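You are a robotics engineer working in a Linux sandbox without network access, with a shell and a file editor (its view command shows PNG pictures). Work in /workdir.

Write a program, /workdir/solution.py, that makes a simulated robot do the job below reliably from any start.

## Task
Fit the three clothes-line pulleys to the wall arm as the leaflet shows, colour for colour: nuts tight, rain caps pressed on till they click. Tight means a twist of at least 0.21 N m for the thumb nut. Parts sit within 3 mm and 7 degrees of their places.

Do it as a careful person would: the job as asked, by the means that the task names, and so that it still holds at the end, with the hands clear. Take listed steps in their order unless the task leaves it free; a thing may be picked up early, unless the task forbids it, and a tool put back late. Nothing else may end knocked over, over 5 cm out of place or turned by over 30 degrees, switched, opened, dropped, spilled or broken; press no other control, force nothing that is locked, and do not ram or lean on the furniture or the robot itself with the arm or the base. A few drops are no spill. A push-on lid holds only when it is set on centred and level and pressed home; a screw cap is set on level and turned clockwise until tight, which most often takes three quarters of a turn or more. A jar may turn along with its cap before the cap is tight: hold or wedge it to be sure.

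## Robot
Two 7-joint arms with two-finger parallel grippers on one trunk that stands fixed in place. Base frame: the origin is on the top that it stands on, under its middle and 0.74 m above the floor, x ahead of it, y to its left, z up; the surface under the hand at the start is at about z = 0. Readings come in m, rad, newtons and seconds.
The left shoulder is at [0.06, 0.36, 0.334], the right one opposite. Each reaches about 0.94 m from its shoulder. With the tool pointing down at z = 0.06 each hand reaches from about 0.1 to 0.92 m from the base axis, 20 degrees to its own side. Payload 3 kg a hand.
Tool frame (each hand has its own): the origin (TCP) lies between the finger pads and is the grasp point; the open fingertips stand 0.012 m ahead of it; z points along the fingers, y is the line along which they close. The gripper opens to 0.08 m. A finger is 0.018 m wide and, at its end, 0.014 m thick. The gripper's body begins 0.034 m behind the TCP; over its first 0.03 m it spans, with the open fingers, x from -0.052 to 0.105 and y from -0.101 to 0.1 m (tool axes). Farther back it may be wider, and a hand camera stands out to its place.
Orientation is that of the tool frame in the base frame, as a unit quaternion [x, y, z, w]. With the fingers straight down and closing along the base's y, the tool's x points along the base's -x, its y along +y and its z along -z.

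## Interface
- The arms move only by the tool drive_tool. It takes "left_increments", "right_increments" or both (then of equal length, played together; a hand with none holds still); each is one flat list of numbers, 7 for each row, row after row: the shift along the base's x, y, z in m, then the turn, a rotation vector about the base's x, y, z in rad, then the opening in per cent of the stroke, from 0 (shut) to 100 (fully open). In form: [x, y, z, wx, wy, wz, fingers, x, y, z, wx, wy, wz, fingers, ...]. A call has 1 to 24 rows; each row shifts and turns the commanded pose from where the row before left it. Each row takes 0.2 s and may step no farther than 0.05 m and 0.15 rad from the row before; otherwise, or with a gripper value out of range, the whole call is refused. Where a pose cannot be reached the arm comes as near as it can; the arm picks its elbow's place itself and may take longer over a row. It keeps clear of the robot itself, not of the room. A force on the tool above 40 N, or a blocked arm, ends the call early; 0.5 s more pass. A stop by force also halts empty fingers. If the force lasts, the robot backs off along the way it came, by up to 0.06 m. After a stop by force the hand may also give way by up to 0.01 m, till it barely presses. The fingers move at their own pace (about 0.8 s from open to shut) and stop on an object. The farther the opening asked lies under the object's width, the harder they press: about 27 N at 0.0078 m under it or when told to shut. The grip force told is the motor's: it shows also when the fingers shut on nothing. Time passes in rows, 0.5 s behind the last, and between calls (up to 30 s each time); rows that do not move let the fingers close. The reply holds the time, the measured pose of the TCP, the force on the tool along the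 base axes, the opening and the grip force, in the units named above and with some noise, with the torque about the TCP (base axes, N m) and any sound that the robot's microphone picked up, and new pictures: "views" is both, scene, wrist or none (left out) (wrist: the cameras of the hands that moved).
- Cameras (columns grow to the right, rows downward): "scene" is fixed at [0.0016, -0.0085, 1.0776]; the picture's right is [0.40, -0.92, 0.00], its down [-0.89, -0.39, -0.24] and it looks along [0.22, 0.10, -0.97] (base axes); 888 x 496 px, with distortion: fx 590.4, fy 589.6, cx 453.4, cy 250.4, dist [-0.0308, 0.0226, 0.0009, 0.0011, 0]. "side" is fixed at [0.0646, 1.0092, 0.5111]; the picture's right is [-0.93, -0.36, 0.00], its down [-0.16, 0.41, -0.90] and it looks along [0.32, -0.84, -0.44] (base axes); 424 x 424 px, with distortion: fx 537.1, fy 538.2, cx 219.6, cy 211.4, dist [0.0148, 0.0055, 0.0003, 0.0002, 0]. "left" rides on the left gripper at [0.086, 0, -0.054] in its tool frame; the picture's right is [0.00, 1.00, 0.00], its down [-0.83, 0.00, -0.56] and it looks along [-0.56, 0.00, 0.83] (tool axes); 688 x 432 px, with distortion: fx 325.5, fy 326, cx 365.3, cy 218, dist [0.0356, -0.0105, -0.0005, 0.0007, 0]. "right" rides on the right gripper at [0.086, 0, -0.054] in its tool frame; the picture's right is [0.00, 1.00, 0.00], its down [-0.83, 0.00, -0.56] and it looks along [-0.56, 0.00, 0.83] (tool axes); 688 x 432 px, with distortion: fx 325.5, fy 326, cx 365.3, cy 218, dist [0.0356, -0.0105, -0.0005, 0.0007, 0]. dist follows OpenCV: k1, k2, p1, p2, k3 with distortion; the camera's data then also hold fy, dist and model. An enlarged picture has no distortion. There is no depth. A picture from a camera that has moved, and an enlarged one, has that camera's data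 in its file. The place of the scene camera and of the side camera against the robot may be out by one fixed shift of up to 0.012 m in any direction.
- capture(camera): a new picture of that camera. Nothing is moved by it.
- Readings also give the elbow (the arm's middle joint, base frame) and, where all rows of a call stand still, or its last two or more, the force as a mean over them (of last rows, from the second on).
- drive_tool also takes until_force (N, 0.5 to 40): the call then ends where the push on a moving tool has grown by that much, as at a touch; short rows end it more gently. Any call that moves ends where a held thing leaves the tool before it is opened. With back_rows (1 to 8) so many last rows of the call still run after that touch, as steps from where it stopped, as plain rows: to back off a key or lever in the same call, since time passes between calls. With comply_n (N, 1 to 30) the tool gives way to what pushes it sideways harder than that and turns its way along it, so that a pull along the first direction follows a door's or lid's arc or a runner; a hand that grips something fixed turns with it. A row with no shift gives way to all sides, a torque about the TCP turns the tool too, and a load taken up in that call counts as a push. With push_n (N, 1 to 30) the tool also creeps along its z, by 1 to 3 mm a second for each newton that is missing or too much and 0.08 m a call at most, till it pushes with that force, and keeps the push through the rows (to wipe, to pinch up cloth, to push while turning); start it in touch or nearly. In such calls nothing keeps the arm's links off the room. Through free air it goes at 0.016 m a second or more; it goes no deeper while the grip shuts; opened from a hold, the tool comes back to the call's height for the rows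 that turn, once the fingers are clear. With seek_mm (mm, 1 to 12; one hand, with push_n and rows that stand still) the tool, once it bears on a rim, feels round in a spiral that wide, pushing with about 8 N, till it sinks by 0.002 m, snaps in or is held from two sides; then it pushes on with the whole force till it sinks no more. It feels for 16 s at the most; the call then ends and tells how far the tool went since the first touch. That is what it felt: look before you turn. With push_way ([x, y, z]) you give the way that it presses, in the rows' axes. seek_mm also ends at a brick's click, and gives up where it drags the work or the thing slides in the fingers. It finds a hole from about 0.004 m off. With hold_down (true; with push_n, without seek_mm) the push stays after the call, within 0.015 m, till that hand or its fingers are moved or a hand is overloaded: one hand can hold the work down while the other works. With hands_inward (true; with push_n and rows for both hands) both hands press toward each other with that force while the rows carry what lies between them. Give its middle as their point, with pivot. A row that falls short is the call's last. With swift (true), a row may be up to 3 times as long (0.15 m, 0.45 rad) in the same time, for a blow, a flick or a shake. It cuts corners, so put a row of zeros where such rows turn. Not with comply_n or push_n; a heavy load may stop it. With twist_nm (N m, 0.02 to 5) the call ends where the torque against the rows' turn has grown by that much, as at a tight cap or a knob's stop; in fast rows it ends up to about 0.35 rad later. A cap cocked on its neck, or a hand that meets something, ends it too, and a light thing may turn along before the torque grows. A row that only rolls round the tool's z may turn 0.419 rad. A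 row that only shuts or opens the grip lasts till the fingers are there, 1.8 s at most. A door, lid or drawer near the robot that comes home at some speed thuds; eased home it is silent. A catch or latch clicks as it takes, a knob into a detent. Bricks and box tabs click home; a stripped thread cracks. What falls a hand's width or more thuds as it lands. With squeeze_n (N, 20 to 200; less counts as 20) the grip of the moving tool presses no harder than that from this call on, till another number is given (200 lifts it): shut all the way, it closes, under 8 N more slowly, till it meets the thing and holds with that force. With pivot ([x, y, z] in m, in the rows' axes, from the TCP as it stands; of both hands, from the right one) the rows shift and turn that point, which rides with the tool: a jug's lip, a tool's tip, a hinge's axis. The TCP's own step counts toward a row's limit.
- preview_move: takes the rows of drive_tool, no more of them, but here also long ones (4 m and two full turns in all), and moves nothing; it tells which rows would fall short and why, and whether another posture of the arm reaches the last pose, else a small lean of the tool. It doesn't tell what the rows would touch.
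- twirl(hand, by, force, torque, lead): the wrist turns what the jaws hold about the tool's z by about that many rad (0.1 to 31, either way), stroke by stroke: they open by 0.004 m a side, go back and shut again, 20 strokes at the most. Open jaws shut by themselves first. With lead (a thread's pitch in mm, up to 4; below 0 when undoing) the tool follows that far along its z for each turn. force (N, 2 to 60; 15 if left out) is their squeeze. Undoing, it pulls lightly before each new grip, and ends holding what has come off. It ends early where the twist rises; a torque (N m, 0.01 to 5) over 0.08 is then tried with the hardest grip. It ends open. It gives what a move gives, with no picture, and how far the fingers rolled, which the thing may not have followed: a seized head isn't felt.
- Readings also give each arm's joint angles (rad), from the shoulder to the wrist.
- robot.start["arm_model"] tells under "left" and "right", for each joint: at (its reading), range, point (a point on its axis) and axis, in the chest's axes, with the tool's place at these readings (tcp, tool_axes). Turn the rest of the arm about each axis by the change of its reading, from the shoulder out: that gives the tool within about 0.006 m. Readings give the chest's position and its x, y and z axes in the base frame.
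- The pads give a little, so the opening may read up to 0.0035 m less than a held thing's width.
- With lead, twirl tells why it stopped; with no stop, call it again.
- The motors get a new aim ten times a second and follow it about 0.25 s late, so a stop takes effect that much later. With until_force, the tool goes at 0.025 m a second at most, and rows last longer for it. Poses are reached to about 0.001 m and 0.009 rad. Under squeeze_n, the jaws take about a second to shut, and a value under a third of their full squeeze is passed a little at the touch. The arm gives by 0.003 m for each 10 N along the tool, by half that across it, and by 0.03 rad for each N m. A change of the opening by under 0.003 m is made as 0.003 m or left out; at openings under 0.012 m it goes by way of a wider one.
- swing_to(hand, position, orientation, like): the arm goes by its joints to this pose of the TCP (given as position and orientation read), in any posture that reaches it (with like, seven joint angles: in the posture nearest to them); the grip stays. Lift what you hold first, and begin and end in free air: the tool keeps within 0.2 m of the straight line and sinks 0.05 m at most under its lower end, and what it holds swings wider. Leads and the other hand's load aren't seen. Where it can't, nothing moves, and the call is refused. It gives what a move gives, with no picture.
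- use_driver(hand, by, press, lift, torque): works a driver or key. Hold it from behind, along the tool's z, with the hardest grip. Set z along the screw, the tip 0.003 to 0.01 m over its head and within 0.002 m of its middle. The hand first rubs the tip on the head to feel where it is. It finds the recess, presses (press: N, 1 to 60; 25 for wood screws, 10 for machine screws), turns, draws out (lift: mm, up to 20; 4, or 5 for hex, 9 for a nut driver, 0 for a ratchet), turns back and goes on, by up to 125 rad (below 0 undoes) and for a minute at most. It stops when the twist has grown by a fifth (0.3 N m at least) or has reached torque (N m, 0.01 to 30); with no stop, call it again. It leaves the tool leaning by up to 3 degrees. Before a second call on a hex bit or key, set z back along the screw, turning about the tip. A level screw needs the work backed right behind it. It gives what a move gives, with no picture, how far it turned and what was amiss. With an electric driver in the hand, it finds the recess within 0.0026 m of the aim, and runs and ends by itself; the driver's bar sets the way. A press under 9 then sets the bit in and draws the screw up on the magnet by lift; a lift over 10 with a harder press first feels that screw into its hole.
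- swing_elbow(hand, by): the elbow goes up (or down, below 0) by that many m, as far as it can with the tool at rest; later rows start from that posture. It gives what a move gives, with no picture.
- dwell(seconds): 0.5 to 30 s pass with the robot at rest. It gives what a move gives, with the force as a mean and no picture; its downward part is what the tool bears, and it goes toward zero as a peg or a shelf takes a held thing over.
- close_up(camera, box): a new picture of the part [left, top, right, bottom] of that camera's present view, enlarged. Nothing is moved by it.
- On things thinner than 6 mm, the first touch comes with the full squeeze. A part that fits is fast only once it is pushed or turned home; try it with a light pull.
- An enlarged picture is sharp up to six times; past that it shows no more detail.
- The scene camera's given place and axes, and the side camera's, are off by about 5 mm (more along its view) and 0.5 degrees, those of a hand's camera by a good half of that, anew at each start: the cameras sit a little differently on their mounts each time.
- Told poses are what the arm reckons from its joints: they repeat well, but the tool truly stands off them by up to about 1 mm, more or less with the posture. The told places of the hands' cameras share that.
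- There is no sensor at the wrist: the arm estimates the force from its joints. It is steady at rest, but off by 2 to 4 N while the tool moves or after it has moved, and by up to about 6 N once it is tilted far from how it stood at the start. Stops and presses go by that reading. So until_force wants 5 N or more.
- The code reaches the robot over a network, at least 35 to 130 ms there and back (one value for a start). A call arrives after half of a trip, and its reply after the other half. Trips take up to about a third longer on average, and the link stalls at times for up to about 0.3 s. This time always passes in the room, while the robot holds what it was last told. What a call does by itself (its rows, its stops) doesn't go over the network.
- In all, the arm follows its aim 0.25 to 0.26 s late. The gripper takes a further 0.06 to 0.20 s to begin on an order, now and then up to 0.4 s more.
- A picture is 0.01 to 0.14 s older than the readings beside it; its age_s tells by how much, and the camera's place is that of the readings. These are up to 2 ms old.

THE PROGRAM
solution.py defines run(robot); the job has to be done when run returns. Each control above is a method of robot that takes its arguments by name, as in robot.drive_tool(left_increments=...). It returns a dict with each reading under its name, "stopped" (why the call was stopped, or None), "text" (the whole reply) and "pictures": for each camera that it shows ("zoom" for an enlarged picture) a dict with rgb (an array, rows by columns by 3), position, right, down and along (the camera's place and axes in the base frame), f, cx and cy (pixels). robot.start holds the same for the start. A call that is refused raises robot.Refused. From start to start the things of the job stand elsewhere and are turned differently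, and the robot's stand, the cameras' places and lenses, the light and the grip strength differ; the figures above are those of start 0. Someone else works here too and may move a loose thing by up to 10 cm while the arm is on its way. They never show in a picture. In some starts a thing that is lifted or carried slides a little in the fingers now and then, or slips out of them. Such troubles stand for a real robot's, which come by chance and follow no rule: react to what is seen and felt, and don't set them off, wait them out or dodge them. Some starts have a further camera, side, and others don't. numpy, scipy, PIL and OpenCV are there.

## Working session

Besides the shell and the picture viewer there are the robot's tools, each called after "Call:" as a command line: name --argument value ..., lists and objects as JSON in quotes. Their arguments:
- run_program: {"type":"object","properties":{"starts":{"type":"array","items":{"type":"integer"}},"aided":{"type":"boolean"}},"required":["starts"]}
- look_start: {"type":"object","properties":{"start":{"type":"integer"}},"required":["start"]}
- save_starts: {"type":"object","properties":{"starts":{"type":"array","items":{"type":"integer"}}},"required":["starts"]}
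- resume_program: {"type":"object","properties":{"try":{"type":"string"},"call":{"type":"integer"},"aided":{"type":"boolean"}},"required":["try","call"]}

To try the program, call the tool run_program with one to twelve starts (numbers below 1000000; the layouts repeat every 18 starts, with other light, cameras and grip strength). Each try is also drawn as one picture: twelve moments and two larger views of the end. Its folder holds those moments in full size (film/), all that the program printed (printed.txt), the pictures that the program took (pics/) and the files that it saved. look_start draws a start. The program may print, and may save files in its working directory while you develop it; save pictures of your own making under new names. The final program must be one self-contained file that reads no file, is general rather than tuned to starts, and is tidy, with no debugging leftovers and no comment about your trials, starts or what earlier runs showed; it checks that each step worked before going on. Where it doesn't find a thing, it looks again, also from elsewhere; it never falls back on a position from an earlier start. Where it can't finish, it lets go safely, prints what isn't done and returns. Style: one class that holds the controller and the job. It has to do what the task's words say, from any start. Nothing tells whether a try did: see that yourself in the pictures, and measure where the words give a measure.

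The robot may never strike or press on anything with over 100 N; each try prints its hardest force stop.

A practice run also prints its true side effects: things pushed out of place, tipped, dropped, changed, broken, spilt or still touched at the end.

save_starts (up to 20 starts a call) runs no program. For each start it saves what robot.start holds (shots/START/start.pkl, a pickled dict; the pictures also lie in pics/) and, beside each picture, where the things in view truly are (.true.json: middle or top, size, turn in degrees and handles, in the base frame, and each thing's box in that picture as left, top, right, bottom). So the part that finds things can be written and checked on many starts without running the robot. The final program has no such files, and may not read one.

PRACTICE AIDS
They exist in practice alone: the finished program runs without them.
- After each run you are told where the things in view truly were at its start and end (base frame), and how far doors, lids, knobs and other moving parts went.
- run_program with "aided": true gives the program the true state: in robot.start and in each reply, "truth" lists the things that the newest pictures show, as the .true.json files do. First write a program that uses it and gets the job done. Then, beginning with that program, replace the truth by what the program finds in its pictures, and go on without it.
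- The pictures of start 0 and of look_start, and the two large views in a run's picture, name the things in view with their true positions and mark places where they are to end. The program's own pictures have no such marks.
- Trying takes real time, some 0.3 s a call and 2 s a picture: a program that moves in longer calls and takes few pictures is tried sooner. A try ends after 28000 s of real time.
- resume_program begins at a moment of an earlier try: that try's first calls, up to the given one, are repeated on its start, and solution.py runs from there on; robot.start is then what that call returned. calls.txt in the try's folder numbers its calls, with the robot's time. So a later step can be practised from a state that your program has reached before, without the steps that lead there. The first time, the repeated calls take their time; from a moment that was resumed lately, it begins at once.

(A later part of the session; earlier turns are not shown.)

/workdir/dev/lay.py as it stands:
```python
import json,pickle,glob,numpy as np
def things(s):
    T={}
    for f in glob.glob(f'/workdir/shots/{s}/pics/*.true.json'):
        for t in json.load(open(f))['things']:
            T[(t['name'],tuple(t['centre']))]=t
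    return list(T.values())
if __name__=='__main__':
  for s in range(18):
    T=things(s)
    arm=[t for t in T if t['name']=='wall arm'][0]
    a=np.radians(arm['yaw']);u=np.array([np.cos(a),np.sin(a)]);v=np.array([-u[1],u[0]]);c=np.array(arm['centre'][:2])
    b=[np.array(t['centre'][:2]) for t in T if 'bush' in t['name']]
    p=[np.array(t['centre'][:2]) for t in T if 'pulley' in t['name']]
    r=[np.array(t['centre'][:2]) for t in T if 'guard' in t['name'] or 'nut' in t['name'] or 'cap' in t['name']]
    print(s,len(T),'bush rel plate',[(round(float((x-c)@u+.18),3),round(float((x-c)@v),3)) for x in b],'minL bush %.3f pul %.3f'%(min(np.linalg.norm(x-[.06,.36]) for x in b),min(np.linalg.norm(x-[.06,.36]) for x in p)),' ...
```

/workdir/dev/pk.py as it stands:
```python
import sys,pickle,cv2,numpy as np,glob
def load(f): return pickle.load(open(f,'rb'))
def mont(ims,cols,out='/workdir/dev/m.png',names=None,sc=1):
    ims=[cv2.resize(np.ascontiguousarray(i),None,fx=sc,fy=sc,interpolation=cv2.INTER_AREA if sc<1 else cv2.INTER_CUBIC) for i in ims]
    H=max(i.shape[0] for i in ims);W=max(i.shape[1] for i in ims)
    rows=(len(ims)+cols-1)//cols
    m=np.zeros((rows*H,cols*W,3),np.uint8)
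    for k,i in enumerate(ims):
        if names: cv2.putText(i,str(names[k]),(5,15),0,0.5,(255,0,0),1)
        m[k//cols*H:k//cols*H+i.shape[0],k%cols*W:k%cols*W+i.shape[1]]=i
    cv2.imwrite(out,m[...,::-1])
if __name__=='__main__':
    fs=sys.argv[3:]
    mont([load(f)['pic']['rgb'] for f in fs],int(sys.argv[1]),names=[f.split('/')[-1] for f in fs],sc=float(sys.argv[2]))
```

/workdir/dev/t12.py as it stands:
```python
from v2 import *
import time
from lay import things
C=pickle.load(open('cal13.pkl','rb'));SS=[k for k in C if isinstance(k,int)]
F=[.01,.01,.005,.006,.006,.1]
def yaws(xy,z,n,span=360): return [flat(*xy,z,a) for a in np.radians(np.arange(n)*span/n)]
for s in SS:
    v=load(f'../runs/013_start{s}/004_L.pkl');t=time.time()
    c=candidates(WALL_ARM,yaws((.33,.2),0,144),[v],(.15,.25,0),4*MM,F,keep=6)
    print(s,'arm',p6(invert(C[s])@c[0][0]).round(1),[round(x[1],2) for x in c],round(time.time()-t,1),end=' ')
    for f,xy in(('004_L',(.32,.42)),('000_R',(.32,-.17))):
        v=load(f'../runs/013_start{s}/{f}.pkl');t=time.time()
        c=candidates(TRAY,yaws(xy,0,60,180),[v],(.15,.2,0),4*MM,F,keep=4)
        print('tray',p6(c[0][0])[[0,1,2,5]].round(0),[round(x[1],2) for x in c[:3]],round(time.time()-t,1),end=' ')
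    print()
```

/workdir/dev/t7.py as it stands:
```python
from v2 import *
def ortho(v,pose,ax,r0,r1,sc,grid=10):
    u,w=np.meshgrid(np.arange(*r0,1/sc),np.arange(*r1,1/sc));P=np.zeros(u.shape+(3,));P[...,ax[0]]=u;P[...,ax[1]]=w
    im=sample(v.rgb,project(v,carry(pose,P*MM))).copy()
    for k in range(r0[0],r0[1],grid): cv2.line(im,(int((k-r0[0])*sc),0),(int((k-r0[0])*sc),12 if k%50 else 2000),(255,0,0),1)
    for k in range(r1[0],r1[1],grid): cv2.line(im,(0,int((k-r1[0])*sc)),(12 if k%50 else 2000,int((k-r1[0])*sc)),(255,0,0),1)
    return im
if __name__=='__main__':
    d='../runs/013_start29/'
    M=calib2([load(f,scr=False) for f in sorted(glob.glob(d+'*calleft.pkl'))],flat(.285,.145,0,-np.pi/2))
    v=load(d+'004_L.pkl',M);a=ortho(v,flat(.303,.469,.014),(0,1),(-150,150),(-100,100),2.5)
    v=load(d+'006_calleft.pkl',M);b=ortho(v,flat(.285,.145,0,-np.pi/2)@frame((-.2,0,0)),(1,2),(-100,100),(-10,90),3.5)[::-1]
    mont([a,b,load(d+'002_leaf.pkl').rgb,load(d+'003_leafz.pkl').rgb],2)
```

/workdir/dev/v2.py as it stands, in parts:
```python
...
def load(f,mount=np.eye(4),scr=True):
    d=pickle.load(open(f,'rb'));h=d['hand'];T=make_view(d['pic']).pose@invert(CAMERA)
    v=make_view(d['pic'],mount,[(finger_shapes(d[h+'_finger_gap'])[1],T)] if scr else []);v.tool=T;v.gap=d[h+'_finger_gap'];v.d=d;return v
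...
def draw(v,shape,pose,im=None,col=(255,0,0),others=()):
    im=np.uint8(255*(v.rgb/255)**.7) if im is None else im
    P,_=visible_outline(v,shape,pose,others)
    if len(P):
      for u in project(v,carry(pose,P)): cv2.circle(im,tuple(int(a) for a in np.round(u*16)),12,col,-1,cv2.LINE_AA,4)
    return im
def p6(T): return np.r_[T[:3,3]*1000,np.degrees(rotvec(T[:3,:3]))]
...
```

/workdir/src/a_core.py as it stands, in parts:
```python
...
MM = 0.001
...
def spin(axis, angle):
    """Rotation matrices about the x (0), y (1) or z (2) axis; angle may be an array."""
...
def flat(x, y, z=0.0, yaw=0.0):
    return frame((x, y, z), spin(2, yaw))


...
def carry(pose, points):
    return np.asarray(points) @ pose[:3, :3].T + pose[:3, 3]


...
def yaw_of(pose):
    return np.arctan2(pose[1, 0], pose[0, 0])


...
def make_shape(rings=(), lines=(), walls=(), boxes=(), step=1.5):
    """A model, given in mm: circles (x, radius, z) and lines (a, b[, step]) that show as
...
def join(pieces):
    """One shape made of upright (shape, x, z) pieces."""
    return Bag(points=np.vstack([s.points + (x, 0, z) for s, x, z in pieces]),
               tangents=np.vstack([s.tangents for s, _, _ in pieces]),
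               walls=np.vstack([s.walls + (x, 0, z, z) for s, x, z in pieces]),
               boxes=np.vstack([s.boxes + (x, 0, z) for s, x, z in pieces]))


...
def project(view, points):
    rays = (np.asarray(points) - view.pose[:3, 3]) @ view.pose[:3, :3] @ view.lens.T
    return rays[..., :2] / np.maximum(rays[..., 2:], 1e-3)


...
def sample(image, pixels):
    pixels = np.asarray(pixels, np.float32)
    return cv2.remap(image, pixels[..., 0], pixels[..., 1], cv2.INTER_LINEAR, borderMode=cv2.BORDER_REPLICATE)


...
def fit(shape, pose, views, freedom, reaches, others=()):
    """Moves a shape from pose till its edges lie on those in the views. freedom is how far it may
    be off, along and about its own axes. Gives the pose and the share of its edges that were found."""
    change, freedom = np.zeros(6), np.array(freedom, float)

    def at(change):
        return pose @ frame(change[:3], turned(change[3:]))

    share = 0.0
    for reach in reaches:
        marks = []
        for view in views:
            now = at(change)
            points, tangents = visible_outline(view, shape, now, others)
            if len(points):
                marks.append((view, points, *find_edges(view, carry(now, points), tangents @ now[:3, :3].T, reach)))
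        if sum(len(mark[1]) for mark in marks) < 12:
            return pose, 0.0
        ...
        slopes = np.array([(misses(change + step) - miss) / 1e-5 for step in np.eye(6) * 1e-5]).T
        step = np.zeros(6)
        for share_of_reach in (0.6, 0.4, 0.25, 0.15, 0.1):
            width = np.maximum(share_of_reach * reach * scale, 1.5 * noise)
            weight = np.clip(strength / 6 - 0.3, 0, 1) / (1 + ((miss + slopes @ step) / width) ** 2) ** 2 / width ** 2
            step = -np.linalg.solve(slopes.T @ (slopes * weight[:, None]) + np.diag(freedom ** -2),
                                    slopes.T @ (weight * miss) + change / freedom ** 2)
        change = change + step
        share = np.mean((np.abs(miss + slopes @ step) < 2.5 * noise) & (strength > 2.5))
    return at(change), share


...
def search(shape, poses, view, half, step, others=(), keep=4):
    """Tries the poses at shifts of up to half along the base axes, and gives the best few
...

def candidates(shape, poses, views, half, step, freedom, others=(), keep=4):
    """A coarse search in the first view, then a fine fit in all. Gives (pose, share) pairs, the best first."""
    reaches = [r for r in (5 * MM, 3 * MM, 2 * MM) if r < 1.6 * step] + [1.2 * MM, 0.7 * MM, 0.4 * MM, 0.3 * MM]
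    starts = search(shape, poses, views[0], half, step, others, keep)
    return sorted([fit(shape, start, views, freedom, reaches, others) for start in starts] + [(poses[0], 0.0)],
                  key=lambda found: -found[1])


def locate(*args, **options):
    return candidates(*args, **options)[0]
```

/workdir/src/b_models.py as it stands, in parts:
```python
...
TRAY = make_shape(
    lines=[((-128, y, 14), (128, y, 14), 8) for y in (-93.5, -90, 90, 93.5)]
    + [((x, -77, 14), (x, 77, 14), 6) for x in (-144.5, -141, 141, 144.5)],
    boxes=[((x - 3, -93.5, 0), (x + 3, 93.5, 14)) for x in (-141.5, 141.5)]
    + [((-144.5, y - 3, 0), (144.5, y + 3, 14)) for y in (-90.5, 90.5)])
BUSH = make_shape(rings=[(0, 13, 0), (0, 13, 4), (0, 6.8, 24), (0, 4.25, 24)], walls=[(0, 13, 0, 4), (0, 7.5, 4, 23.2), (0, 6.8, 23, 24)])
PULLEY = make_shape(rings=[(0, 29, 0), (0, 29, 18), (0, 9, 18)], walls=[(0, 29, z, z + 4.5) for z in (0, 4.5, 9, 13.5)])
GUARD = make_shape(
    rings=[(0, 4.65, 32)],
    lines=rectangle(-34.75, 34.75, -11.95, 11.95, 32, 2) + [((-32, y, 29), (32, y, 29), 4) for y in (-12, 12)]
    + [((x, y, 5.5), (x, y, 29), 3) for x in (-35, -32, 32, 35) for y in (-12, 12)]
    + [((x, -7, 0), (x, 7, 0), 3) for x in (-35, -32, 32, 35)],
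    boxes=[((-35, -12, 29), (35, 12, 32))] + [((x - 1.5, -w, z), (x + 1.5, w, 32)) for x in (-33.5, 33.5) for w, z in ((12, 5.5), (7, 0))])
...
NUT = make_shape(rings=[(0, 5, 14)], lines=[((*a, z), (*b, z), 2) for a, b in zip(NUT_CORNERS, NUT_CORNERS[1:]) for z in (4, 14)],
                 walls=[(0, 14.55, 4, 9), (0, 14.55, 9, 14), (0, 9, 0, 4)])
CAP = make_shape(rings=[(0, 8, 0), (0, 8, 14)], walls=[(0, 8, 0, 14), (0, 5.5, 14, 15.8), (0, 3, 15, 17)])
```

```bash
cd /workdir/dev; cat > t13.py <<'E'
from v2 import *
from t7 import ortho
C=pickle.load(open('cal13.pkl','rb'));SS=[k for k in C if isinstance(k,int)]
F=[.01,.01,.001,.003,.003,.1]
def yaws(xy,z,n,span=360): return [flat(*xy,z,a) for a in np.radians(np.arange(n)*span/n)]
ims=[]
for s in (18,25,29):
  for f,h,xy in(('005_Lz','left',(.32,.42)),('001_Rz','right',(.32,-.17))):
    v=load(f'../runs/013_start{s}/{f}.pkl',C[s,h])
    P,sh=locate(TRAY,yaws(xy,0,60,180),[v],(.15,.2,0),4*MM,F);print(p6(P),sh)
    ims.append(ortho(v,P@flat(0,0,.014),(0,1),(-160,160),(-110,110),2))
mont(ims,3)
E
time python3 t13.py
```

```text
[348.862 478.192   1.209   0.015   0.043   0.081] 0.6104651162790697
[ 313.194 -158.481   -1.929    0.109   -0.022  176.036] 0.5833333333333334
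[283.563 477.067  -1.231  -0.034   0.059   0.875] 0.6078431372549019
[ 283.451 -150.693   -2.189   -0.086    0.1     -1.194] 0.8033707865168539
[303.69  467.031   2.576  -0.18   -0.139   0.013] 0.6601941747572816
[ 255.569 -169.255   -1.584   -0.06     0.026   -0.239] 0.5060240963855421
real	0m3.725s
user	0m3.837s
sys	0m0.084s
```

View /workdir/dev/m.png

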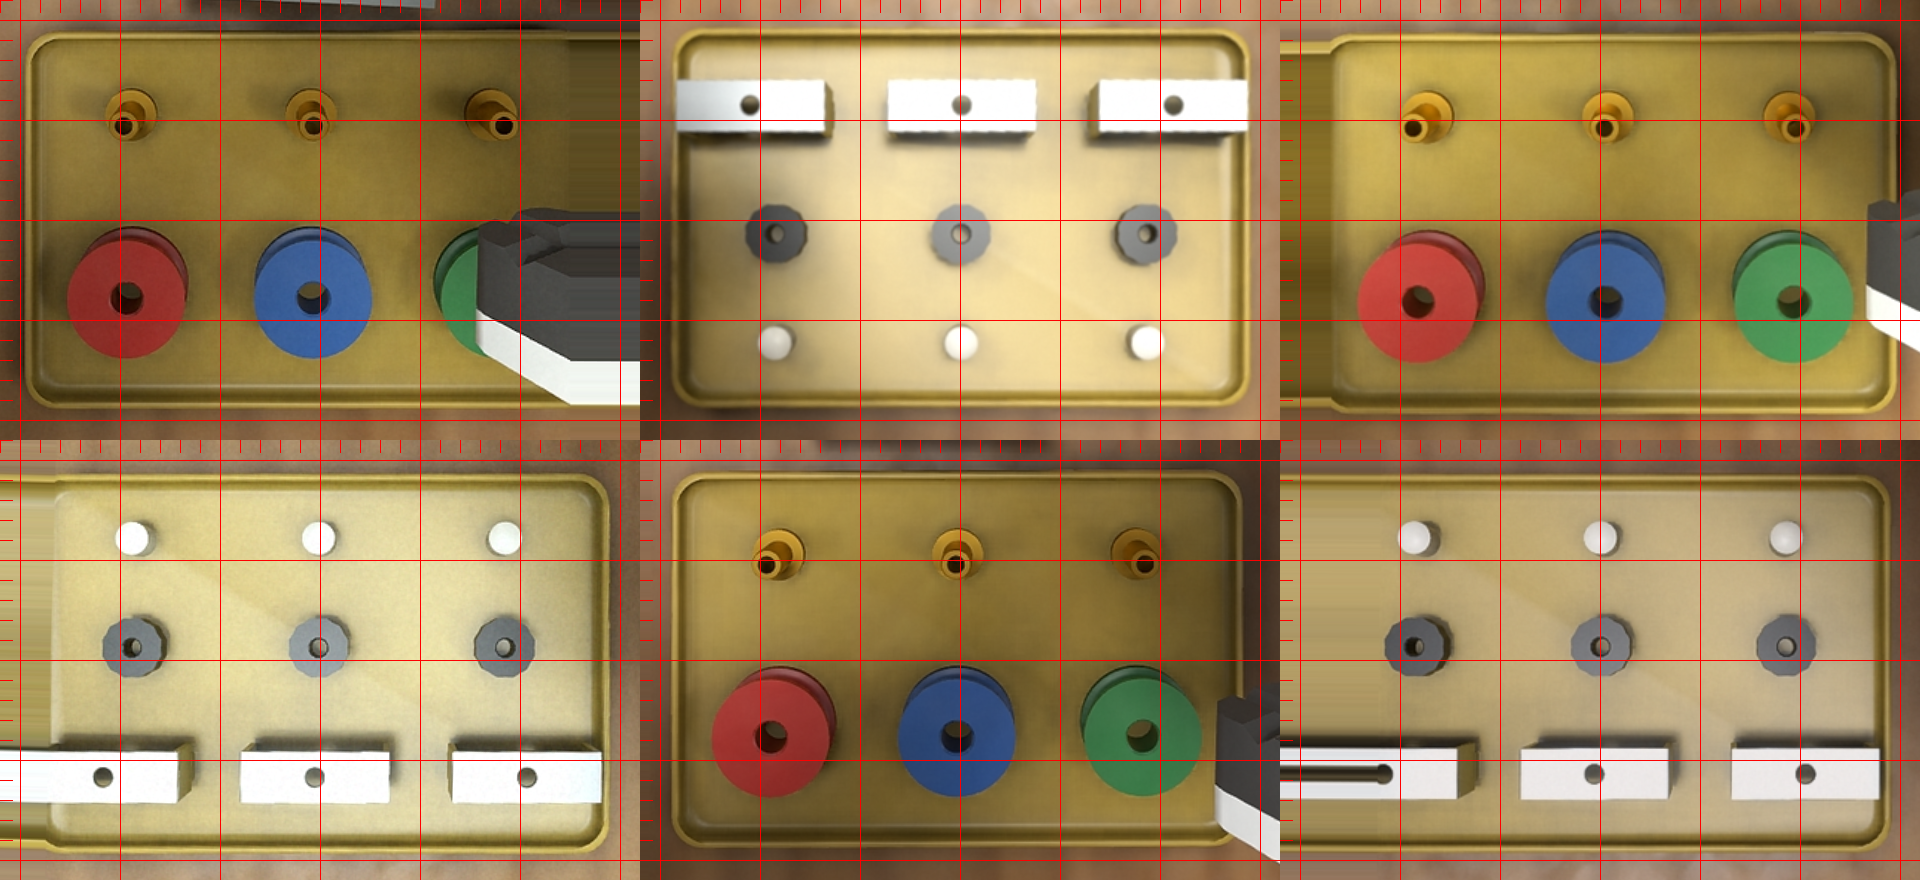

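```bash
cd /workdir/dev; cat > t14.py <<'E'
from v2 import *
C=pickle.load(open('cal13.pkl','rb'));SS=[k for k in C if isinstance(k,int)]
F=[.01,.01,.001,.003,.003,.1]
def yaws(xy,z,n,span=360): return [flat(*xy,z,a) for a in np.radians(np.arange(n)*span/n)]
D=[]
for s in SS:
  for f,h,xy in(('004_L','left',(.32,.42)),('000_R','right',(.32,-.17))):
    v=load(f'../runs/013_start{s}/{f}.pkl',C[s,h])
    P,sh=locate(TRAY,yaws(xy,0,60,180),[v],(.15,.2,0),4*MM,F);P[2,3]=0
    P,sh=locate(TRAY,[flat(*P[:2,3],0,yaw_of(P)+a) for a in (-.02,0,.02)],[v],(.006,.006,0),1*MM,F);D.append((v,P,sh))
print(np.round([d[2] for d in D],2))
o=np.arange(-10,8,.5)
for ax,c in((0,144.5),(1,93.5)):
    acc=[]
    for v,P,_ in D:
        for sg in(-1,1):
            t=np.linspace(-70,70,40);pts=np.zeros((len(o),40,3));pts[...,ax]=sg*(c+o)[:,None];pts[...,1-ax]=t;pts[...,2]=14
            pr=np.median(sample(v.tone,project(v,carry(P,pts*MM))),1);acc.append(np.linalg.norm(np.gradient(pr,axis=0),axis=1))
    print(np.c_[c+o,np.median(acc,0)].T.round(1))
E
time python3 t14.py
```

```text
[0.83 0.65 1.   0.67 0.94 0.88 0.95 0.89 0.93 0.81 0.99 0.82 0.9  0.72 0.89 0.81 0.93 0.88 0.94 0.76 0.99 0.72 0.95 0.86]
[[134.5 135.  135.5 136.  136.5 137.  137.5 138.  138.5 139.  139.5 140.  140.5 141.  141.5 142.  142.5 143.  143.5 144.  144.5 145.  145.5 146.  146.5 147.
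  147.5 148.  148.5 149.  149.5 150.  150.5 151.  151.5 152. ]
 [  4.1   4.2   4.1   4.5   5.2   5.9   6.5   6.5   4.9   2.3   2.6   6.1  10.3  12.7  12.6   9.2   4.6   2.7   5.    8.    9.    7.5   5.1   2.8   1.9   1.5
    1.4   1.2   1.1   1.    1.    0.9   0.8   0.7   0.6   0.6]]
[[ 83.5  84.   84.5  85.   85.5  86.   86.5  87.   87.5  88.   88.5  89.   89.5  90.   90.5  91.   91.5  92.   92.5  93.   93.5  94.   94.5  95.   95.5  96.
   96.5  97.   97.5  98.   98.5  99.   99.5 100.  100.5 101. ]
 [  5.1   6.1   7.3   7.3   6.9   6.5   4.8   3.9   3.    2.8   5.2   9.3  11.4  11.7  10.5   7.    2.9   3.6   7.9   9.4   8.2   5.2   4.3   2.6   2.1   2.1
    1.7   1.4   1.4   1.4   1.4   1.2   1.1   1.    0.9   1. ]]
real	0m11.524s
user	0m11.532s
sys	0m0.384s
```

```bash
cd /workdir/dev; python3 - <<'E'
s=open('../src/a_core.py').read()
a=s.index('def candidates')
s=s[:a]+'''def candidates(shape, poses, views, half, step, freedom, others=(), keep=4):
    """A coarse search in the first view, then a fine fit in all. Gives (pose, share) pairs, the best first."""
    reaches = [r for r in (5 * MM, 3 * MM, 2 * MM) if r < 1.6 * step] + [1.2 * MM, 0.7 * MM, 0.4 * MM, 0.3 * MM]
    found = [fit(shape, start, views, freedom, reaches, others) for start in search(shape, poses, views[0], half, step, others, keep)]
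    if step > 2.5 * MM:
        found = [max(rough, locate(shape, [rough[0]], views, (1.5 * step, 1.5 * step, 0), MM, freedom, others, 2), key=share_of)
                 for rough in found]
    return sorted(found + [(poses[0], 0.0)], key=share_of, reverse=True)


def locate(*args, **options):
    return candidates(*args, **options)[0]


def share_of(found):
    return found[1]
'''
open('../src/a_core.py','w').write(s)
E
cat > t15.py <<'E'
from v2 import *
from lay import things
import time
C=pickle.load(open('cal13.pkl','rb'));SS=[k for k in C if isinstance(k,int)]
F=[.003,.003,.001,.003,.003,.1]
def yaws(xy,z,n,span=360): return [flat(*xy,z,a) for a in np.radians(np.arange(n)*span/n)]
K={'pulley':(PULLEY,1,360),'guard':(GUARD,36,180),'nut':(NUT,3,30),'bush':(BUSH,1,360),'cap':(CAP,1,360)}
for fs in (('005_Lz','001_Rz'),('004_L','000_R')):
 for s in SS:
  T=things(s%18);o=''
  for f,h,xy in((fs[0],'left',(.32,.45)),(fs[1],'right',(.32,-.17))):
    v=load(f'../runs/013_start{s}/{f}.pkl',C[s,h]);t=time.time()
    for k,(S,n,span) in K.items():
        c=candidates(S,yaws(xy,.0035,n,span),[v],(.18,.15,0),1.5*MM,F,keep=10);tr=[];fa=[];on=[]
        for P,sh in c:
            d,t0=min((np.linalg.norm(P[:2,3]-t['centre'][:2]),t['name']) for t in T)
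            (tr if d<.004 and k in t0 else on if d<.03 else fa).append(sh)
        o+=f" | {k} "+','.join('%d'%(x*100) for x in tr[:3])+(' o%d'%(100*max(on)) if on else '')+' f%d'%(100*max(fa))
  print(s,o,round(time.time()-t,1))
E
time python3 t15.py
```

```text
Traceback (most recent call last):
  File "/workdir/dev/t15.py", line 18, in <module>
    o+=f" | {k} "+','.join('%d'%(x*100) for x in tr[:3])+(' o%d'%(100*max(on)) if on else '')+' f%d'%(100*max(fa))
                                                                                                          ~~~^^^^
ValueError: max() iterable argument is empty

real	0m2.037s
user	0m2.171s
sys	0m0.060s
```

```bash
cd /workdir/dev; sed -i 's/max(fa)/max(fa+[0])/' t15.py; time python3 t15.py
```

```text
18  | pulley 100,84,81 o30 f17 | guard  f56 | nut  o37 f26 | bush 90,82,79 f25 | cap  o71 f36 | pulley  o18 f0 | guard 77,75,72 o44 f35 | nut 87,80,76 o26 f22 | bush  o26 f13 | cap 91,88,86 o14 f26 2.0
19  | pulley 86,78,75 o22 f25 | guard  o0 f61 | nut  o42 f26 | bush 87,85,80 o22 f29 | cap  o58 f49 | pulley  o22 f0 | guard 87,86,80 o58 f39 | nut 90,82,78 o27 f21 | bush  o31 f16 | cap 92,90,86 o21 f26 2.0
20  | pulley 96,78,73 o33 f12 | guard  f51 | nut  o41 f23 | bush 91,89,83 o12 f21 | cap  o70 f27 | pulley  o22 f0 | guard 84,84,81 o46 f0 | nut 87,85,73 o33 f22 | bush  o36 f13 | cap 89,89,81 o19 f20 1.5
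22  | pulley 83,75,71 o16 f14 | guard  o27 f29 | nut  o46 f21 | bush 81,74,74 o21 f15 | cap  o74 f0 | pulley  o19 f0 | guard 86,81,81 o55 f43 | nut 90,78,71 o30 f28 | bush  o23 f16 | cap  o27 f13 1.4
23  | pulley 79,78,78 o21 f18 | guard  o0 f55 | nut  o34 f32 | bush 89,88,76 o17 f26 | cap  o59 f33 | pulley  o24 f14 | guard 91,84,84 o57 f0 | nut 90,86,80 o32 f29 | bush  o32 f17 | cap 93,93,86 o32 f24 1.4
25  | pulley 77,76,75 o23 f13 | guard  f49 | nut  o45 f28 | bush 91,80,76 f27 | cap  o58 f21 | pulley  o25 f12 | guard 90,88,86 o50 f0 | nut 89,84,78 o32 f26 | bush  o37 f14 | cap 93,90,88 o30 f17 1.4
27  | pulley 92,82,81 o29 f25 | guard  f48 | nut  o41 f27 | bush 92,83,82 o19 f24 | cap  o61 f27 | pulley  o21 f0 | guard 93,84,82 o48 f0 | nut 91,87,83 o29 f20 | bush  o28 f16 | cap 90,85,85 o14 f28 1.4
29  | pulley 80,79,78 o21 f16 | guard  f51 | nut  o42 f26 | bush 90,85,82 o18 f21 | cap  o65 f31 | pulley  o22 f16 | guard 91,87,85 o45 f0 | nut 93,90,87 o31 f18 | bush  o30 f14 | cap 92,92,86 o29 f18 1.4
31  | pulley 70,67,64 o17 f11 | guard  f27 | nut  o37 f24 | bush 81,80,56 o20 f14 | cap  o67 f16 | pulley  o24 f10 | guard 95,85,85 o48 f0 | nut 90,83,80 o35 f24 | bush  o34 f21 | cap 89,88,86 o27 f23 1.4
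32  | pulley 84,81,78 o18 f0 | guard  f32 | nut  o40 f22 | bush 88,87,83 o16 f18 | cap  o74 f23 | pulley  o25 f15 | guard 67,59,59 o33 f44 | nut 90,83,81 o28 f28 | bush  o22 f16 | cap 91,89,67 o17 f23 1.4
34  | pulley 100,75,66 o15 f13 | guard  f50 | nut  o44 f23 | bush 80,78,66 o18 f21 | cap  o49 f32 | pulley  o21 f0 | guard 86,81,79 o48 f39 | nut 85,78,76 o29 f22 | bush  o32 f18 | cap 91,87,85 o20 f14 1.4
35  | pulley 81,78,75 o21 f17 | guard  f47 | nut  o36 f28 | bush 88,84,73 o17 f32 | cap  o68 f36 | pulley  o26 f10 | guard 86,84,82 o52 f0 | nut 91,89,79 o37 f24 | bush  o29 f19 | cap 96,93,89 o28 f28 1.4
18  | pulley 100,78,74 o46 f0 | guard  f53 | nut  o36 f31 | bush 87,81,71 o29 f23 | cap  o61 f50 | pulley  o21 f0 | guard 79,69,67 o47 f40 | nut 76,72,71 o21 f21 | bush  o35 f14 | cap 89,85,81 o22 f23 1.2
19  | pulley 94,71,71 o26 f19 | guard  o0 f58 | nut  o44 f36 | bush 72,58,55 o23 f31 | cap  o55 f50 | pulley  o23 f23 | guard 84,83,75 o51 f0 | nut 92,79,70 o20 f29 | bush  o48 f21 | cap 87,85,80 o30 f28 1.2
20  | pulley 98,81,76 o34 f0 | guard  f50 | nut  o44 f28 | bush 87,72,70 o16 f26 | cap  o61 f44 | pulley  o23 f0 | guard 80,68,54 o42 f0 | nut 73,70,70 o24 f17 | bush  o34 f17 | cap 88,86,86 o28 f25 2.2
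22  | pulley 77,71,64 o20 f21 | guard  f31 | nut  o43 f20 | bush 73,68,59 o23 f18 | cap  o76 f0 | pulley  o22 f18 | guard 82,79,77 o53 f0 | nut 81,81,72 o21 f24 | bush  o27 f22 | cap  o30 f35 1.3
23  | pulley 81,81,75 o25 f23 | guard  o0 f56 | nut  o38 f28 | bush 76,71,70 o15 f27 | cap  o61 f39 | pulley  o24 f19 | guard 86,81,79 o52 f0 | nut 87,82,69 o26 f24 | bush  o35 f19 | cap 90,83,82 o20 f22 1.4
25  | pulley 80,79,77 o26 f19 | guard  f54 | nut  o46 f26 | bush 75,67,65 o20 f23 | cap  o62 f36 | pulley  o23 f0 | guard 87,85,85 o53 f0 | nut 84,83,72 o33 f28 | bush  o44 f21 | cap 90,86,81 o24 f26 1.3
27  | pulley 89,79,77 o30 f17 | guard  f52 | nut  o40 f30 | bush 89,79,73 o18 f27 | cap  o62 f44 | pulley  o17 f0 | guard 87,82,81 o53 f0 | nut 89,82,74 o27 f17 | bush  o41 f15 | cap 88,84,77 o31 f23 1.7
29  | pulley 82,81,79 o24 f20 | guard  f60 | nut  o41 f30 | bush 79,77,67 o19 f21 | cap  o65 f42 | pulley  o23 f16 | guard 88,87,84 o53 f0 | nut 88,83,79 o25 f17 | bush  o40 f20 | cap 90,87,82 o31 f19 1.4
31  | pulley 66,66,62 o19 f0 | guard  f26 | nut  o42 f21 | bush 78,76,58 o22 f18 | cap  o68 f11 | pulley  o25 f18 | guard 85,83,83 o54 f0 | nut 93,85,75 o34 f26 | bush  o38 f20 | cap 92,85,85 o29 f43 1.3
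32  | pulley 80,78,75 o21 f0 | guard  f56 | nut  o41 f26 | bush 91,85,75 o17 f22 | cap  o65 f38 | pulley  o29 f15 | guard 51,40 o38 f48 | nut 82,78,78 o21 f28 | bush  o48 f21 | cap 85,63,55 o34 f35 1.3
34  | pulley 100,69,66 o21 f14 | guard  f52 | nut  o39 f32 | bush 63,60,48 o21 f24 | cap  o40 f28 | pulley  o22 f0 | guard 82,78,78 o46 f0 | nut 81,77,76 o24 f21 | bush  o32 f15 | cap 100,86,79 o22 f29 1.2
35  | pulley 78,76,74 o23 f30 | guard  f45 | nut  o43 f35 | bush 71,71,68 o15 f36 | cap  o61 f37 | pulley  o25 f0 | guard 88,86,84 o54 f0 | nut 86,83,75 o33 f26 | bush  o42 f15 | cap 90,83,80 o31 f29 1.2
real	1m9.051s
user	1m9.133s
sys	0m0.320s
```

```bash
cd /workdir/dev; python3 - <<'E'
s=open('../src/a_core.py').read()
s=s.replace("""        share = np.mean((np.abs(miss + slopes @ step) < 2.5 * noise) & (strength > 2.5))
    return at(change), share""","""    met = (np.abs(miss + slopes @ step) < 2.5 * noise) & (strength > 2.5)
    facing = (np.vstack([mark[3] for mark in marks]) @ spin(2, np.arange(6) * np.pi / 6)[:, 0, :2].T) ** 2
    return at(change), (met @ facing / (facing.sum(0) + 0.5)).min()""").replace("""    share = 0.0
    for reach in reaches:""","""    for reach in reaches:""").replace("the share of its edges that were found.","the share of its edges that were found,\n    taken in the direction where it is least.")
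open('../src/a_core.py','w').write(s)
E
sed -i "s/for fs in (('005_Lz','001_Rz'),('004_L','000_R')):/for fs in (('005_Lz','001_Rz'),):/; s/(.18,.15,0)/(.18,.17,0)/" t15.py; python3 t15.py; python3 t12.py | sed 's/np.float64//g' | cut -c1-220; python3 t8.py | tail -20
cat > t16.py <<'E'
from v2 import *
C=pickle.load(open('cal13.pkl','rb'))
v=load('../runs/013_start23/002_leaf.pkl',C[23,'left']);cv2.imwrite('m.png',cv2.resize(v.rgb[...,::-1],None,fx=2,fy=2,interpolation=cv2.INTER_CUBIC))
E
python3 t16.py
```

```text
18  | pulley 91,81,76 o20 f16 | guard  f37 | nut  o32 f16 | bush 87,76,75 f19 | cap  o55 f21 | pulley  o15 f0 | guard 71,69,68 o13 f26 | nut 82,73,66 o19 f12 | bush  o22 f9 | cap 84,83,80 o0 f18 1.9
19  | pulley 79,71,71 o17 f13 | guard  o0 f44 | nut  o36 f23 | bush 83,80,75 o9 f24 | cap  o52 f26 | pulley  o14 f0 | guard 78,78,71 o13 f27 | nut 81,76,74 o25 f14 | bush  o17 f7 | cap 89,85,79 o11 f18 2.0
20  | pulley 91,73,72 o20 f4 | guard  f37 | nut  o33 f20 | bush 89,84,76 o3 f17 | cap  o51 f17 | pulley  o20 f0 | guard 80,78,78 o9 f0 | nut 82,81,69 o28 f15 | bush  o33 f7 | cap 83,82,67 o12 f22 1.9
22  | pulley 78,67,64 o11 f13 | guard  o20 f18 | nut  o35 f16 | bush 77,69,67 o17 f9 | cap  o65 f0 | pulley  o15 f0 | guard 76,74,72 o25 f30 | nut 86,73,68 o28 f21 | bush  o21 f9 | cap 76,75,73 o20 f0 1.9
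23  | pulley 74,73,70 o15 f16 | guard  o0 f49 | nut  o31 f21 | bush 86,85,69 o11 f19 | cap  o55 f18 | pulley  o15 f9 | guard 87,70,67 o21 f0 | nut 87,78,73 o28 f22 | bush  o24 f6 | cap 90,89,79 o15 f18 1.7
25  | pulley 72,70,69 o17 f6 | guard  f34 | nut  o39 f17 | bush 89,76,68 f24 | cap  o52 f15 | pulley  o20 f10 | guard 87,85,80 o37 f0 | nut 85,77,74 o28 f16 | bush  o34 f9 | cap 90,88,82 o20 f8 1.9
27  | pulley 85,75,75 o17 f10 | guard  f34 | nut  o34 f18 | bush 88,82,72 o6 f21 | cap  o57 f24 | pulley  o17 f0 | guard 88,78,77 o17 f0 | nut 84,82,78 o27 f12 | bush  o23 f11 | cap 88,77,77 o0 f14 1.7
29  | pulley 75,74,73 o15 f9 | guard  f31 | nut  o41 f17 | bush 87,83,70 o8 f17 | cap  o55 f20 | pulley  o14 f14 | guard 87,79,74 o37 f0 | nut 87,86,83 o26 f12 | bush  o22 f7 | cap 88,87,78 o15 f9 2.0
31  | pulley 64,63,61 o14 f8 | guard  f9 | nut  o32 f13 | bush 78,75,52 o15 f5 | cap  o65 f11 | pulley  o16 f8 | guard 93,79,68 o12 f0 | nut 88,76,74 o28 f14 | bush  o27 f12 | cap 83,80,77 f19 1.6
32  | pulley 81,76,73 o13 f14 | guard  f24 | nut  o38 f17 | bush 84,82,77 o15 f17 | cap  o59 f18 | pulley  o17 f10 | guard 63,56,51 o3 f29 | nut 86,76,76 o18 f17 | bush  o19 f7 | cap 86,83,61 o11 f17 1.6
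34  | pulley 96,70,61 o11 f11 | guard  f38 | nut  o39 f16 | bush 75,72,62 o8 f13 | cap  o38 f22 | pulley  o19 f0 | guard 84,76,73 o5 f27 | nut 81,73,67 o26 f16 | bush  o25 f12 | cap 86,76,75 o17 f6 2.1
35  | pulley 73,72,67 o15 f13 | guard  f35 | nut  o33 f19 | bush 86,78,67 o8 f28 | cap  o53 f29 | pulley  o21 f9 | guard 83,79,78 o31 f0 | nut 87,86,70 o32 f15 | bush  o22 f11 | cap 94,91,82 o16 f17 1.5
18 arm [ 1.4 -1.1  0.3  0.2 -0.  -0.2] [(0.84), (0.49), (0.44), (0.37), (0.29), (0.21), 0.0] 1.3 tray [343. 480.  -1.   0.] [(0.77), (0.63), (0.33)] 0.5 tray [ 310. -164.   -6.  176.] [(0.61), (0.5), (0.24)] 0.6 
19 arm [ 2.  -2.8 -3.2  0.  -0.1  0. ] [(0.79), (0.35), (0.3), (0.26), (0.23), (0.23), 0.0] 1.7 tray [322. 472.  -4.  -1.] [(0.91), (0.89), (0.39)] 0.6 tray [ 331. -165.   -2.  178.] [(0.76), (0.75), (0.45)] 0.5 
20 arm [-4.  -3.2  5.6  0.  -0.1  0.8] [(0.81), (0.4), (0.34), (0.28), (0.27), (0.26), 0.0] 1.3 tray [340. 481.   5. 177.] [(0.82), (0.7), (0.19)] 0.5 tray [ 325. -143.    1.    5.] [(0.84), (0.66), (0.46)] 0.5 
22 arm [-0.9 -2.  -2.5 -0.1 -0.   0.6] [(0.82), (0.52), (0.28), (0.21), (0.16), (0.14), 0.0] 1.3 tray [319. 385.  -4.   2.] [(0.95), (0.73), (0.51)] 0.6 tray [ 329. -269.   -0.    2.] [(0.75), (0.4), (0.4)] 0.5 
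23 arm [ 2.6  4.3 -6.9 -0.1 -0.2  0.1] [(0.8), (0.37), (0.32), (0.24), (0.23), (0.17), 0.0] 1.3 tray [303. 478.  -4.   1.] [(0.91), (0.73), (0.71)] 0.5 tray [ 274. -151.   -4.  168.] [(0.73), (0.68), (0.44)] 0.5 
25 arm [ 4.5 -5.  -5.3 -0.1 -0.3 -0.4] [(0.82), (0.35), (0.34), (0.3), (0.24), (0.23), 0.0] 1.3 tray [287. 472.  -3.   0.] [(0.9), (0.78), (0.78)] 0.5 tray [ 284. -146.    1.   -1.] [(0.53), (0.47), (0.41)] 0.5 
27 arm [-1.   1.6 -3.4  0.  -0.2  0.3] [(0.79), (0.4), (0.34), (0.27), (0.27), (0.21), 0.0] 1.3 tray [332. 473.  -3.   5.] [(0.93), (0.9), (0.47)] 0.5 tray [ 335. -154.    2.    5.] [(0.73), (0.53), (0.31)] 0.5 
29 arm [-1.8 -0.  -0.9 -0.   0.1 -0.1] [(0.78), (0.37), (0.35), (0.34), (0.27), (0.19), 0.0] 1.3 tray [306. 471.  -2.  -0.] [(0.84), (0.49), (0.34)] 0.5 tray [ 259. -170.   -6.   -0.] [(0.81), (0.36), (0.32)] 0.5 
31 arm [ 0.9 -0.6 -2.6 -0.4  0.1 -0.4] [(0.77), (0.45), (0.28), (0.21), (0.21), (0.2), 0.0] 1.3 tray [276. 415.   1.   7.] [(0.77), (0.74), (0.33)] 0.5 tray [ 294. -194.   -4.  177.] [(0.76), (0.75), (0.27)] 0.5 
32 arm [-3.6  0.4 -1.7 -0.1  0.3  0.3] [(0.85), (0.46), (0.29), (0.22), (0.19), (0.1), 0.0] 1.3 tray [280. 435.  -1.   2.] [(0.92), (0.5), (0.26)] 0.5 tray [ 271. -190.   -4.    7.] [(0.77), (0.46), (0.42)] 0.5 
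34 arm [-0.8 -3.7  1.4 -0.2  0.4  0.2] [(0.73), (0.39), (0.38), (0.31), (0.23), (0.1), 0.0] 1.4 tray [340. 476.   0.   2.] [(0.97), (0.59), (0.22)] 0.5 tray [ 332. -130.   -0.    3.] [(0.76), (0.61), (0.47)] 0.5 
35 arm [ 2.9 -1.8 -0.5  0.2  0.1 -0.2] [(0.86), (0.44), (0.34), (0.22), (0.18), (0.14), 0.0] 1.3 tray [268. 475.   1.   2.] [(0.66), (0.29), (0.1)] 0.5 tray [ 292. -157.   -2.    0.] [(0.87), (0.52), (0.28)] 0.5 
004 table [436.265 428.008   3.117  -0.014  -0.064  -0.001] 0.96 0.06
005 hand [ -0.114  -0.092 -24.338  -0.15    0.122  90.   ] 0.95 0.05
006 hand [ -0.016  -0.019 -24.361   0.006  -0.349  90.   ] 0.9 0.05
008 hand [  0.031  -0.071 -24.524   0.154   0.129  90.   ] 0.92 0.05
011 table [435.994 515.149   3.258  -0.071  -0.063   0.003] 0.86 0.05
012 hand [  4.769  -0.079 -17.16  -16.352 -15.448  88.873] 0.88 0.05
013 hand [  4.778  -0.044 -17.216 -16.139 -15.438  88.911] 0.85 0.05
015 hand [  4.804  -0.028 -17.264 -15.969 -15.553  88.947] 0.72 0.05
022 table [ 434.598 -110.818    3.174    0.114    0.076    1.723] 0.69 0.06
023 hand [  0.051  -0.107 -30.325   0.281   0.242  90.639] 0.7 0.06
024 hand [ -0.409  -0.34  -30.093   0.427   0.461  90.507] 0.61 0.06
026 hand [  0.013  -0.133 -30.316   0.418   0.119  90.937] 0.66 0.05
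029 table [ 429.848 -171.18     3.648   -0.01     0.022    2.453] 0.63 0.05
030 hand [ -0.287  -0.085 -13.98   -0.319   0.027  92.595] 0.82 0.05
031 hand [  0.052  -0.076 -14.164  -0.48   -0.085  92.755] 0.86 0.05
033 hand [ -0.025  -0.082 -14.21   -0.209  -0.115  98.461] 0.9 0.05
005_start3/047 table [ 431.858 -224.944    3.65     0.013   -0.003   -0.   ] 0.98 0.05
005_start3/050 table [ 432.146 -225.459    3.665    0.022    0.056    0.   ] 0.96 0.05
009_start3/003 hand [ -0.172   0.031 -15.24    0.476  -0.186  90.   ] 0.72 0.04
009_start3/004 hand [ -0.323   0.01  -15.182   0.513   0.002  89.999] 0.71 0.04
```

View /workdir/dev/m.png

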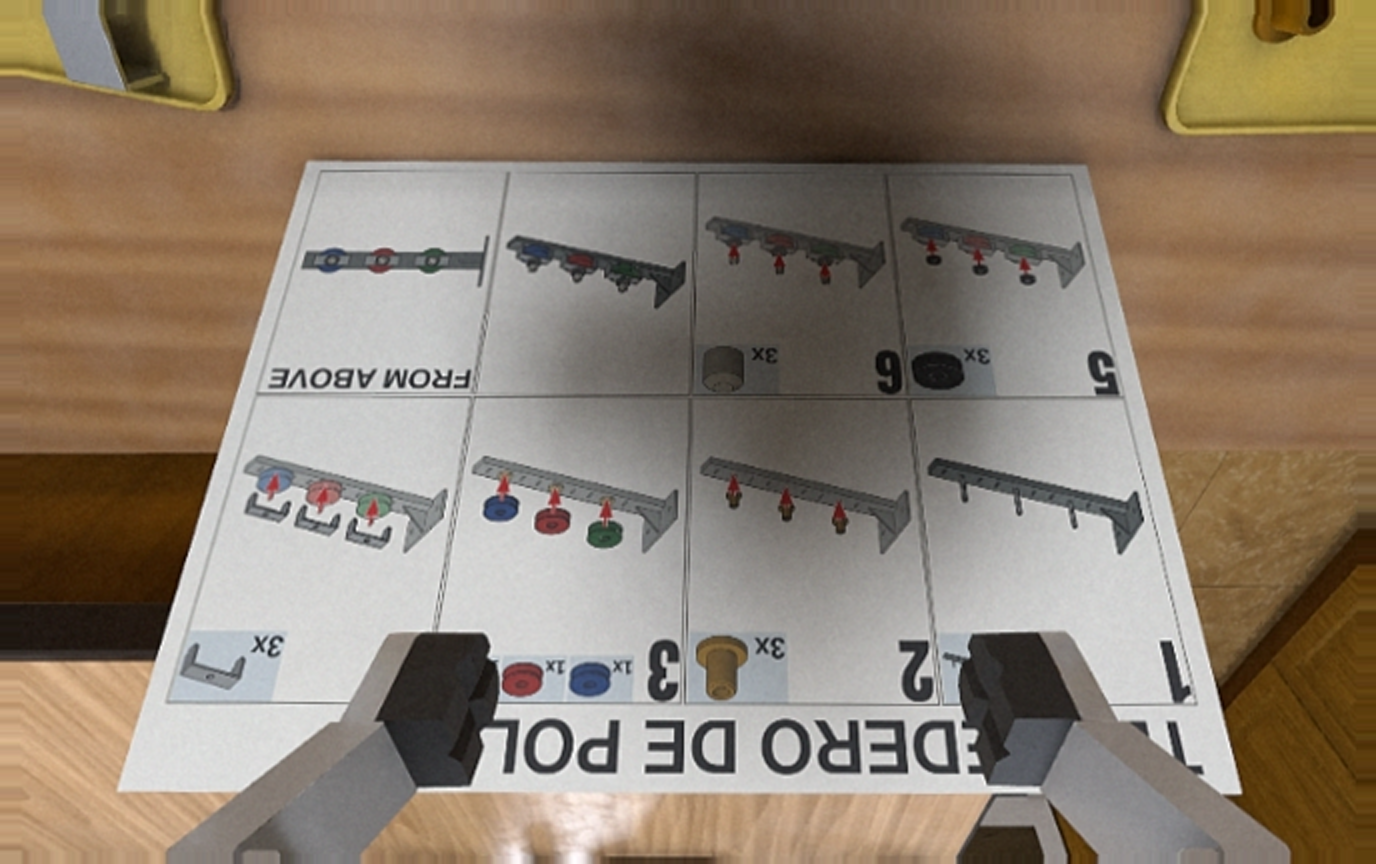

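```bash
cd /workdir/dev; cat > t16.py <<'E'
from v2 import *
from scipy.optimize import least_squares as ls
C=pickle.load(open('cal13.pkl','rb'));SS=[k for k in C if isinstance(k,int)]
v=load('../runs/013_start23/002_leaf.pkl',C[23,'left'])
px=(np.array([(307,160),(1087,165),(118,791),(1241,795)])+.5)/2-.5
def pts(p):
    x,y,yaw,w,dx,dz=p;return carry(flat(x,y,0,yaw),[(0,-w,0.001),(0,w,0.001),(dx,-w,dz),(dx,w,dz)])
r=ls(lambda p:(project(v,pts(p))-px).ravel(),[.5,.15,0,.2,.17,.22]);print(r.x,r.fun,np.hypot(*r.x[4:]),np.degrees(np.arctan2(r.x[5],r.x[4])))
def sheet(w,dx,dz): 
    c=[(0,-w,1),(0,w,1),(dx,w,dz),(dx,-w,dz)];return make_shape(lines=[(c[i-1],c[i],8) for i in range(4)])
S=sheet(*r.x[3:]*1000)
import time
ims=[]
for s in SS:
  for M in (C[s,'left'],):
    v=load(f'../runs/013_start{s}/002_leaf.pkl',M);t=time.time()
    c=candidates(S,[flat(.52,.15,0,a) for a in np.radians(np.arange(-20,21,1.5))],[v],(.12,.25,0),4*MM,[.01,.01,.003,.005,.02,.1],keep=5)
    print(s,p6(c[0][0]),[round(float(x[1]),2) for x in c],round(time.time()-t,1));ims.append(draw(v,S,c[0][0]))
mont(ims,4,sc=.6)
E
python3 t16.py
```

```text
[ 0.46   0.152 -0.     0.212  0.153  0.263] [ 0.17   0.214  0.205 -0.212 -0.118 -0.091 -0.142  0.09 ] 0.3043118662357435 59.89210692088192
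18 [511.992 186.075  -0.399   0.011  -0.288  -1.35 ] [0.99, 0.61, 0.5, 0.42, 0.11, 0.0] 0.4
19 [508.1    79.701  -0.161   0.04   -0.282   1.62 ] [0.91, 0.57, 0.48, 0.33, 0.09, 0.0] 0.4
20 [526.306 227.465  -0.648   0.032  -0.334  -0.217] [0.99, 0.76, 0.44, 0.38, 0.38, 0.0] 0.3
22 [524.402  64.49   -0.044   0.043  -0.32   -0.33 ] [0.92, 0.77, 0.53, 0.44, 0.1, 0.0] 0.3
23 [460.023 151.242  -0.297  -0.11   -0.222  -0.032] [0.99, 0.71, 0.63, 0.6, 0.09, 0.0] 0.3
25 [469.742 307.736   0.66    0.115   0.342   2.339] [0.83, 0.83, 0.44, 0.09, 0.02, 0.0] 0.3
27 [510.309 192.858  -0.358   0.049  -0.288  -2.246] [0.96, 0.44, 0.13, 0.06, 0.05, 0.0] 0.3
29 [467.861 140.235  -0.407  -0.037  -0.266   0.135] [0.99, 0.64, 0.61, 0.6, 0.08, 0.0] 0.4
31 [471.951 140.232  -0.368  -0.068  -0.275  -1.702] [0.92, 0.64, 0.57, 0.55, 0.4, 0.0] 0.3
32 [463.122  87.388  -0.377   0.012  -0.188   2.593] [0.98, 0.79, 0.46, 0.08, 0.02, 0.0] 0.3
34 [512.318 201.184  -0.123   0.06   -0.327   1.551] [0.96, 0.6, 0.42, 0.41, 0.1, 0.0] 0.3
35 [469.776 161.435   0.053  -0.043  -0.303  -1.849] [0.95, 0.57, 0.09, 0.07, 0.03, 0.0] 0.4
```

```bash
cd /workdir/dev; cat >> ../src/b_models.py <<'E'
SHEET_CORNERS = [(0, -212, 1), (0, 212, 1), (152, 212, 264), (152, -212, 264)]
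LEAFLET = make_shape(lines=[(SHEET_CORNERS[i - 1], SHEET_CORNERS[i], 8) for i in range(4)])
COLOURS = ("red", "green", "blue")


def on_sheet(across, up):
    """Points on the leaflet, in its frame, from mm across it and up its slope."""
    return np.stack(np.broadcast_arrays(up * 0.5, across, up * 0.866 + 1), -1) * MM


PLAN_PANEL = on_sheet(np.arange(-208, -96, 0.4), np.arange(25, 110, 0.4)[:, None])


def read_plan(view, leaflet):
    """The pulleys' colours, from the wall plate on, in the leaflet's view from above; None if unclear."""
    panel = cv2.GaussianBlur(sample(view.rgb, project(view, carry(leaflet, PLAN_PANEL))).astype(np.float32), (0, 0), 1) + 1
    panel /= cv2.blur(cv2.morphologyEx(panel, cv2.MORPH_CLOSE, np.ones((61, 15))), (15, 15))
    ink = cv2.morphologyEx(np.uint8(panel.min(2) < 0.72), cv2.MORPH_OPEN, np.ones((9, 9)))
    count, labels, stats, _ = cv2.connectedComponentsWithStats(ink)
    if count < 2:
        return None
    drawing = 1 + stats[1:, cv2.CC_STAT_AREA].argmax()
    left, _, width, height, _ = stats[drawing]
    places = []
    for channel in range(3):
        lead = (panel[..., channel] - np.delete(panel, channel, 2).max(2)) * (labels == drawing)
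        columns = np.nonzero(lead > max(0.04, 0.6 * lead.max()))[1]
        if len(columns) < 20:
            return None
        places.append((np.median(columns) - left) / width)
    spacing = np.diff(np.sort(places))
    if width < 3 * height or spacing.min() < 0.18 or spacing.max() > 0.38:
        return None
    towards_tip = np.sign(np.mean(places) - 0.5)  # the pulleys sit nearer to the tip than to the plate
    return [COLOURS[i] for i in np.argsort(towards_tip * np.array(places))]
E
cat > t17.py <<'E'
from v2 import *
C=pickle.load(open('cal13.pkl','rb'));SS=[k for k in C if isinstance(k,int)]
src=open('../src/b_models.py').read().replace("    spacing = np","    print(np.round(places,2),width,height,round(np.mean(places),3));IM.append(np.uint8(np.clip(panel,0,1)*255*(.5+.5*(labels==drawing))[...,None]))\n    spacing = np");IM=[];exec(src)
for s in SS:
    v=load(f'../runs/013_start{s}/002_leaf.pkl')
    P,sh=locate(LEAFLET,[flat(.52,.15,0,a) for a in np.radians(np.arange(-20,21,1.5))],[v],(.12,.25,0),4*MM,[.01,.01,.005,.005,.01,.1],keep=5)
    print(s,round(sh,2),read_plan(v,P))
mont(IM,4)
E
python3 t17.py
```

```text
[0.43 0.7  0.15] 232 39 0.427
18 0.98 ['green', 'red', 'blue']
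[0.43 0.7  0.14] 229 38 0.425
19 0.83 ['green', 'red', 'blue']
[0.43 0.71 0.15] 231 38 0.429
20 0.96 ['green', 'red', 'blue']
[0.43 0.71 0.15] 229 39 0.429
22 0.92 ['green', 'red', 'blue']
[0.43 0.7  0.15] 230 39 0.426
23 0.98 ['green', 'red', 'blue']
[0.43 0.7  0.15] 227 38 0.426
25 0.65 ['green', 'red', 'blue']
[0.43 0.71 0.15] 232 39 0.428
27 0.96 ['green', 'red', 'blue']
[0.43 0.7  0.15] 230 38 0.428
29 0.99 ['green', 'red', 'blue']
[0.43 0.71 0.15] 230 37 0.43
31 0.89 ['green', 'red', 'blue']
[0.43 0.7  0.15] 230 39 0.428
32 0.95 ['green', 'red', 'blue']
[0.43 0.7  0.15] 230 37 0.428
34 0.96 ['green', 'red', 'blue']
[0.43 0.7  0.15] 231 39 0.427
35 0.94 ['green', 'red', 'blue']
```

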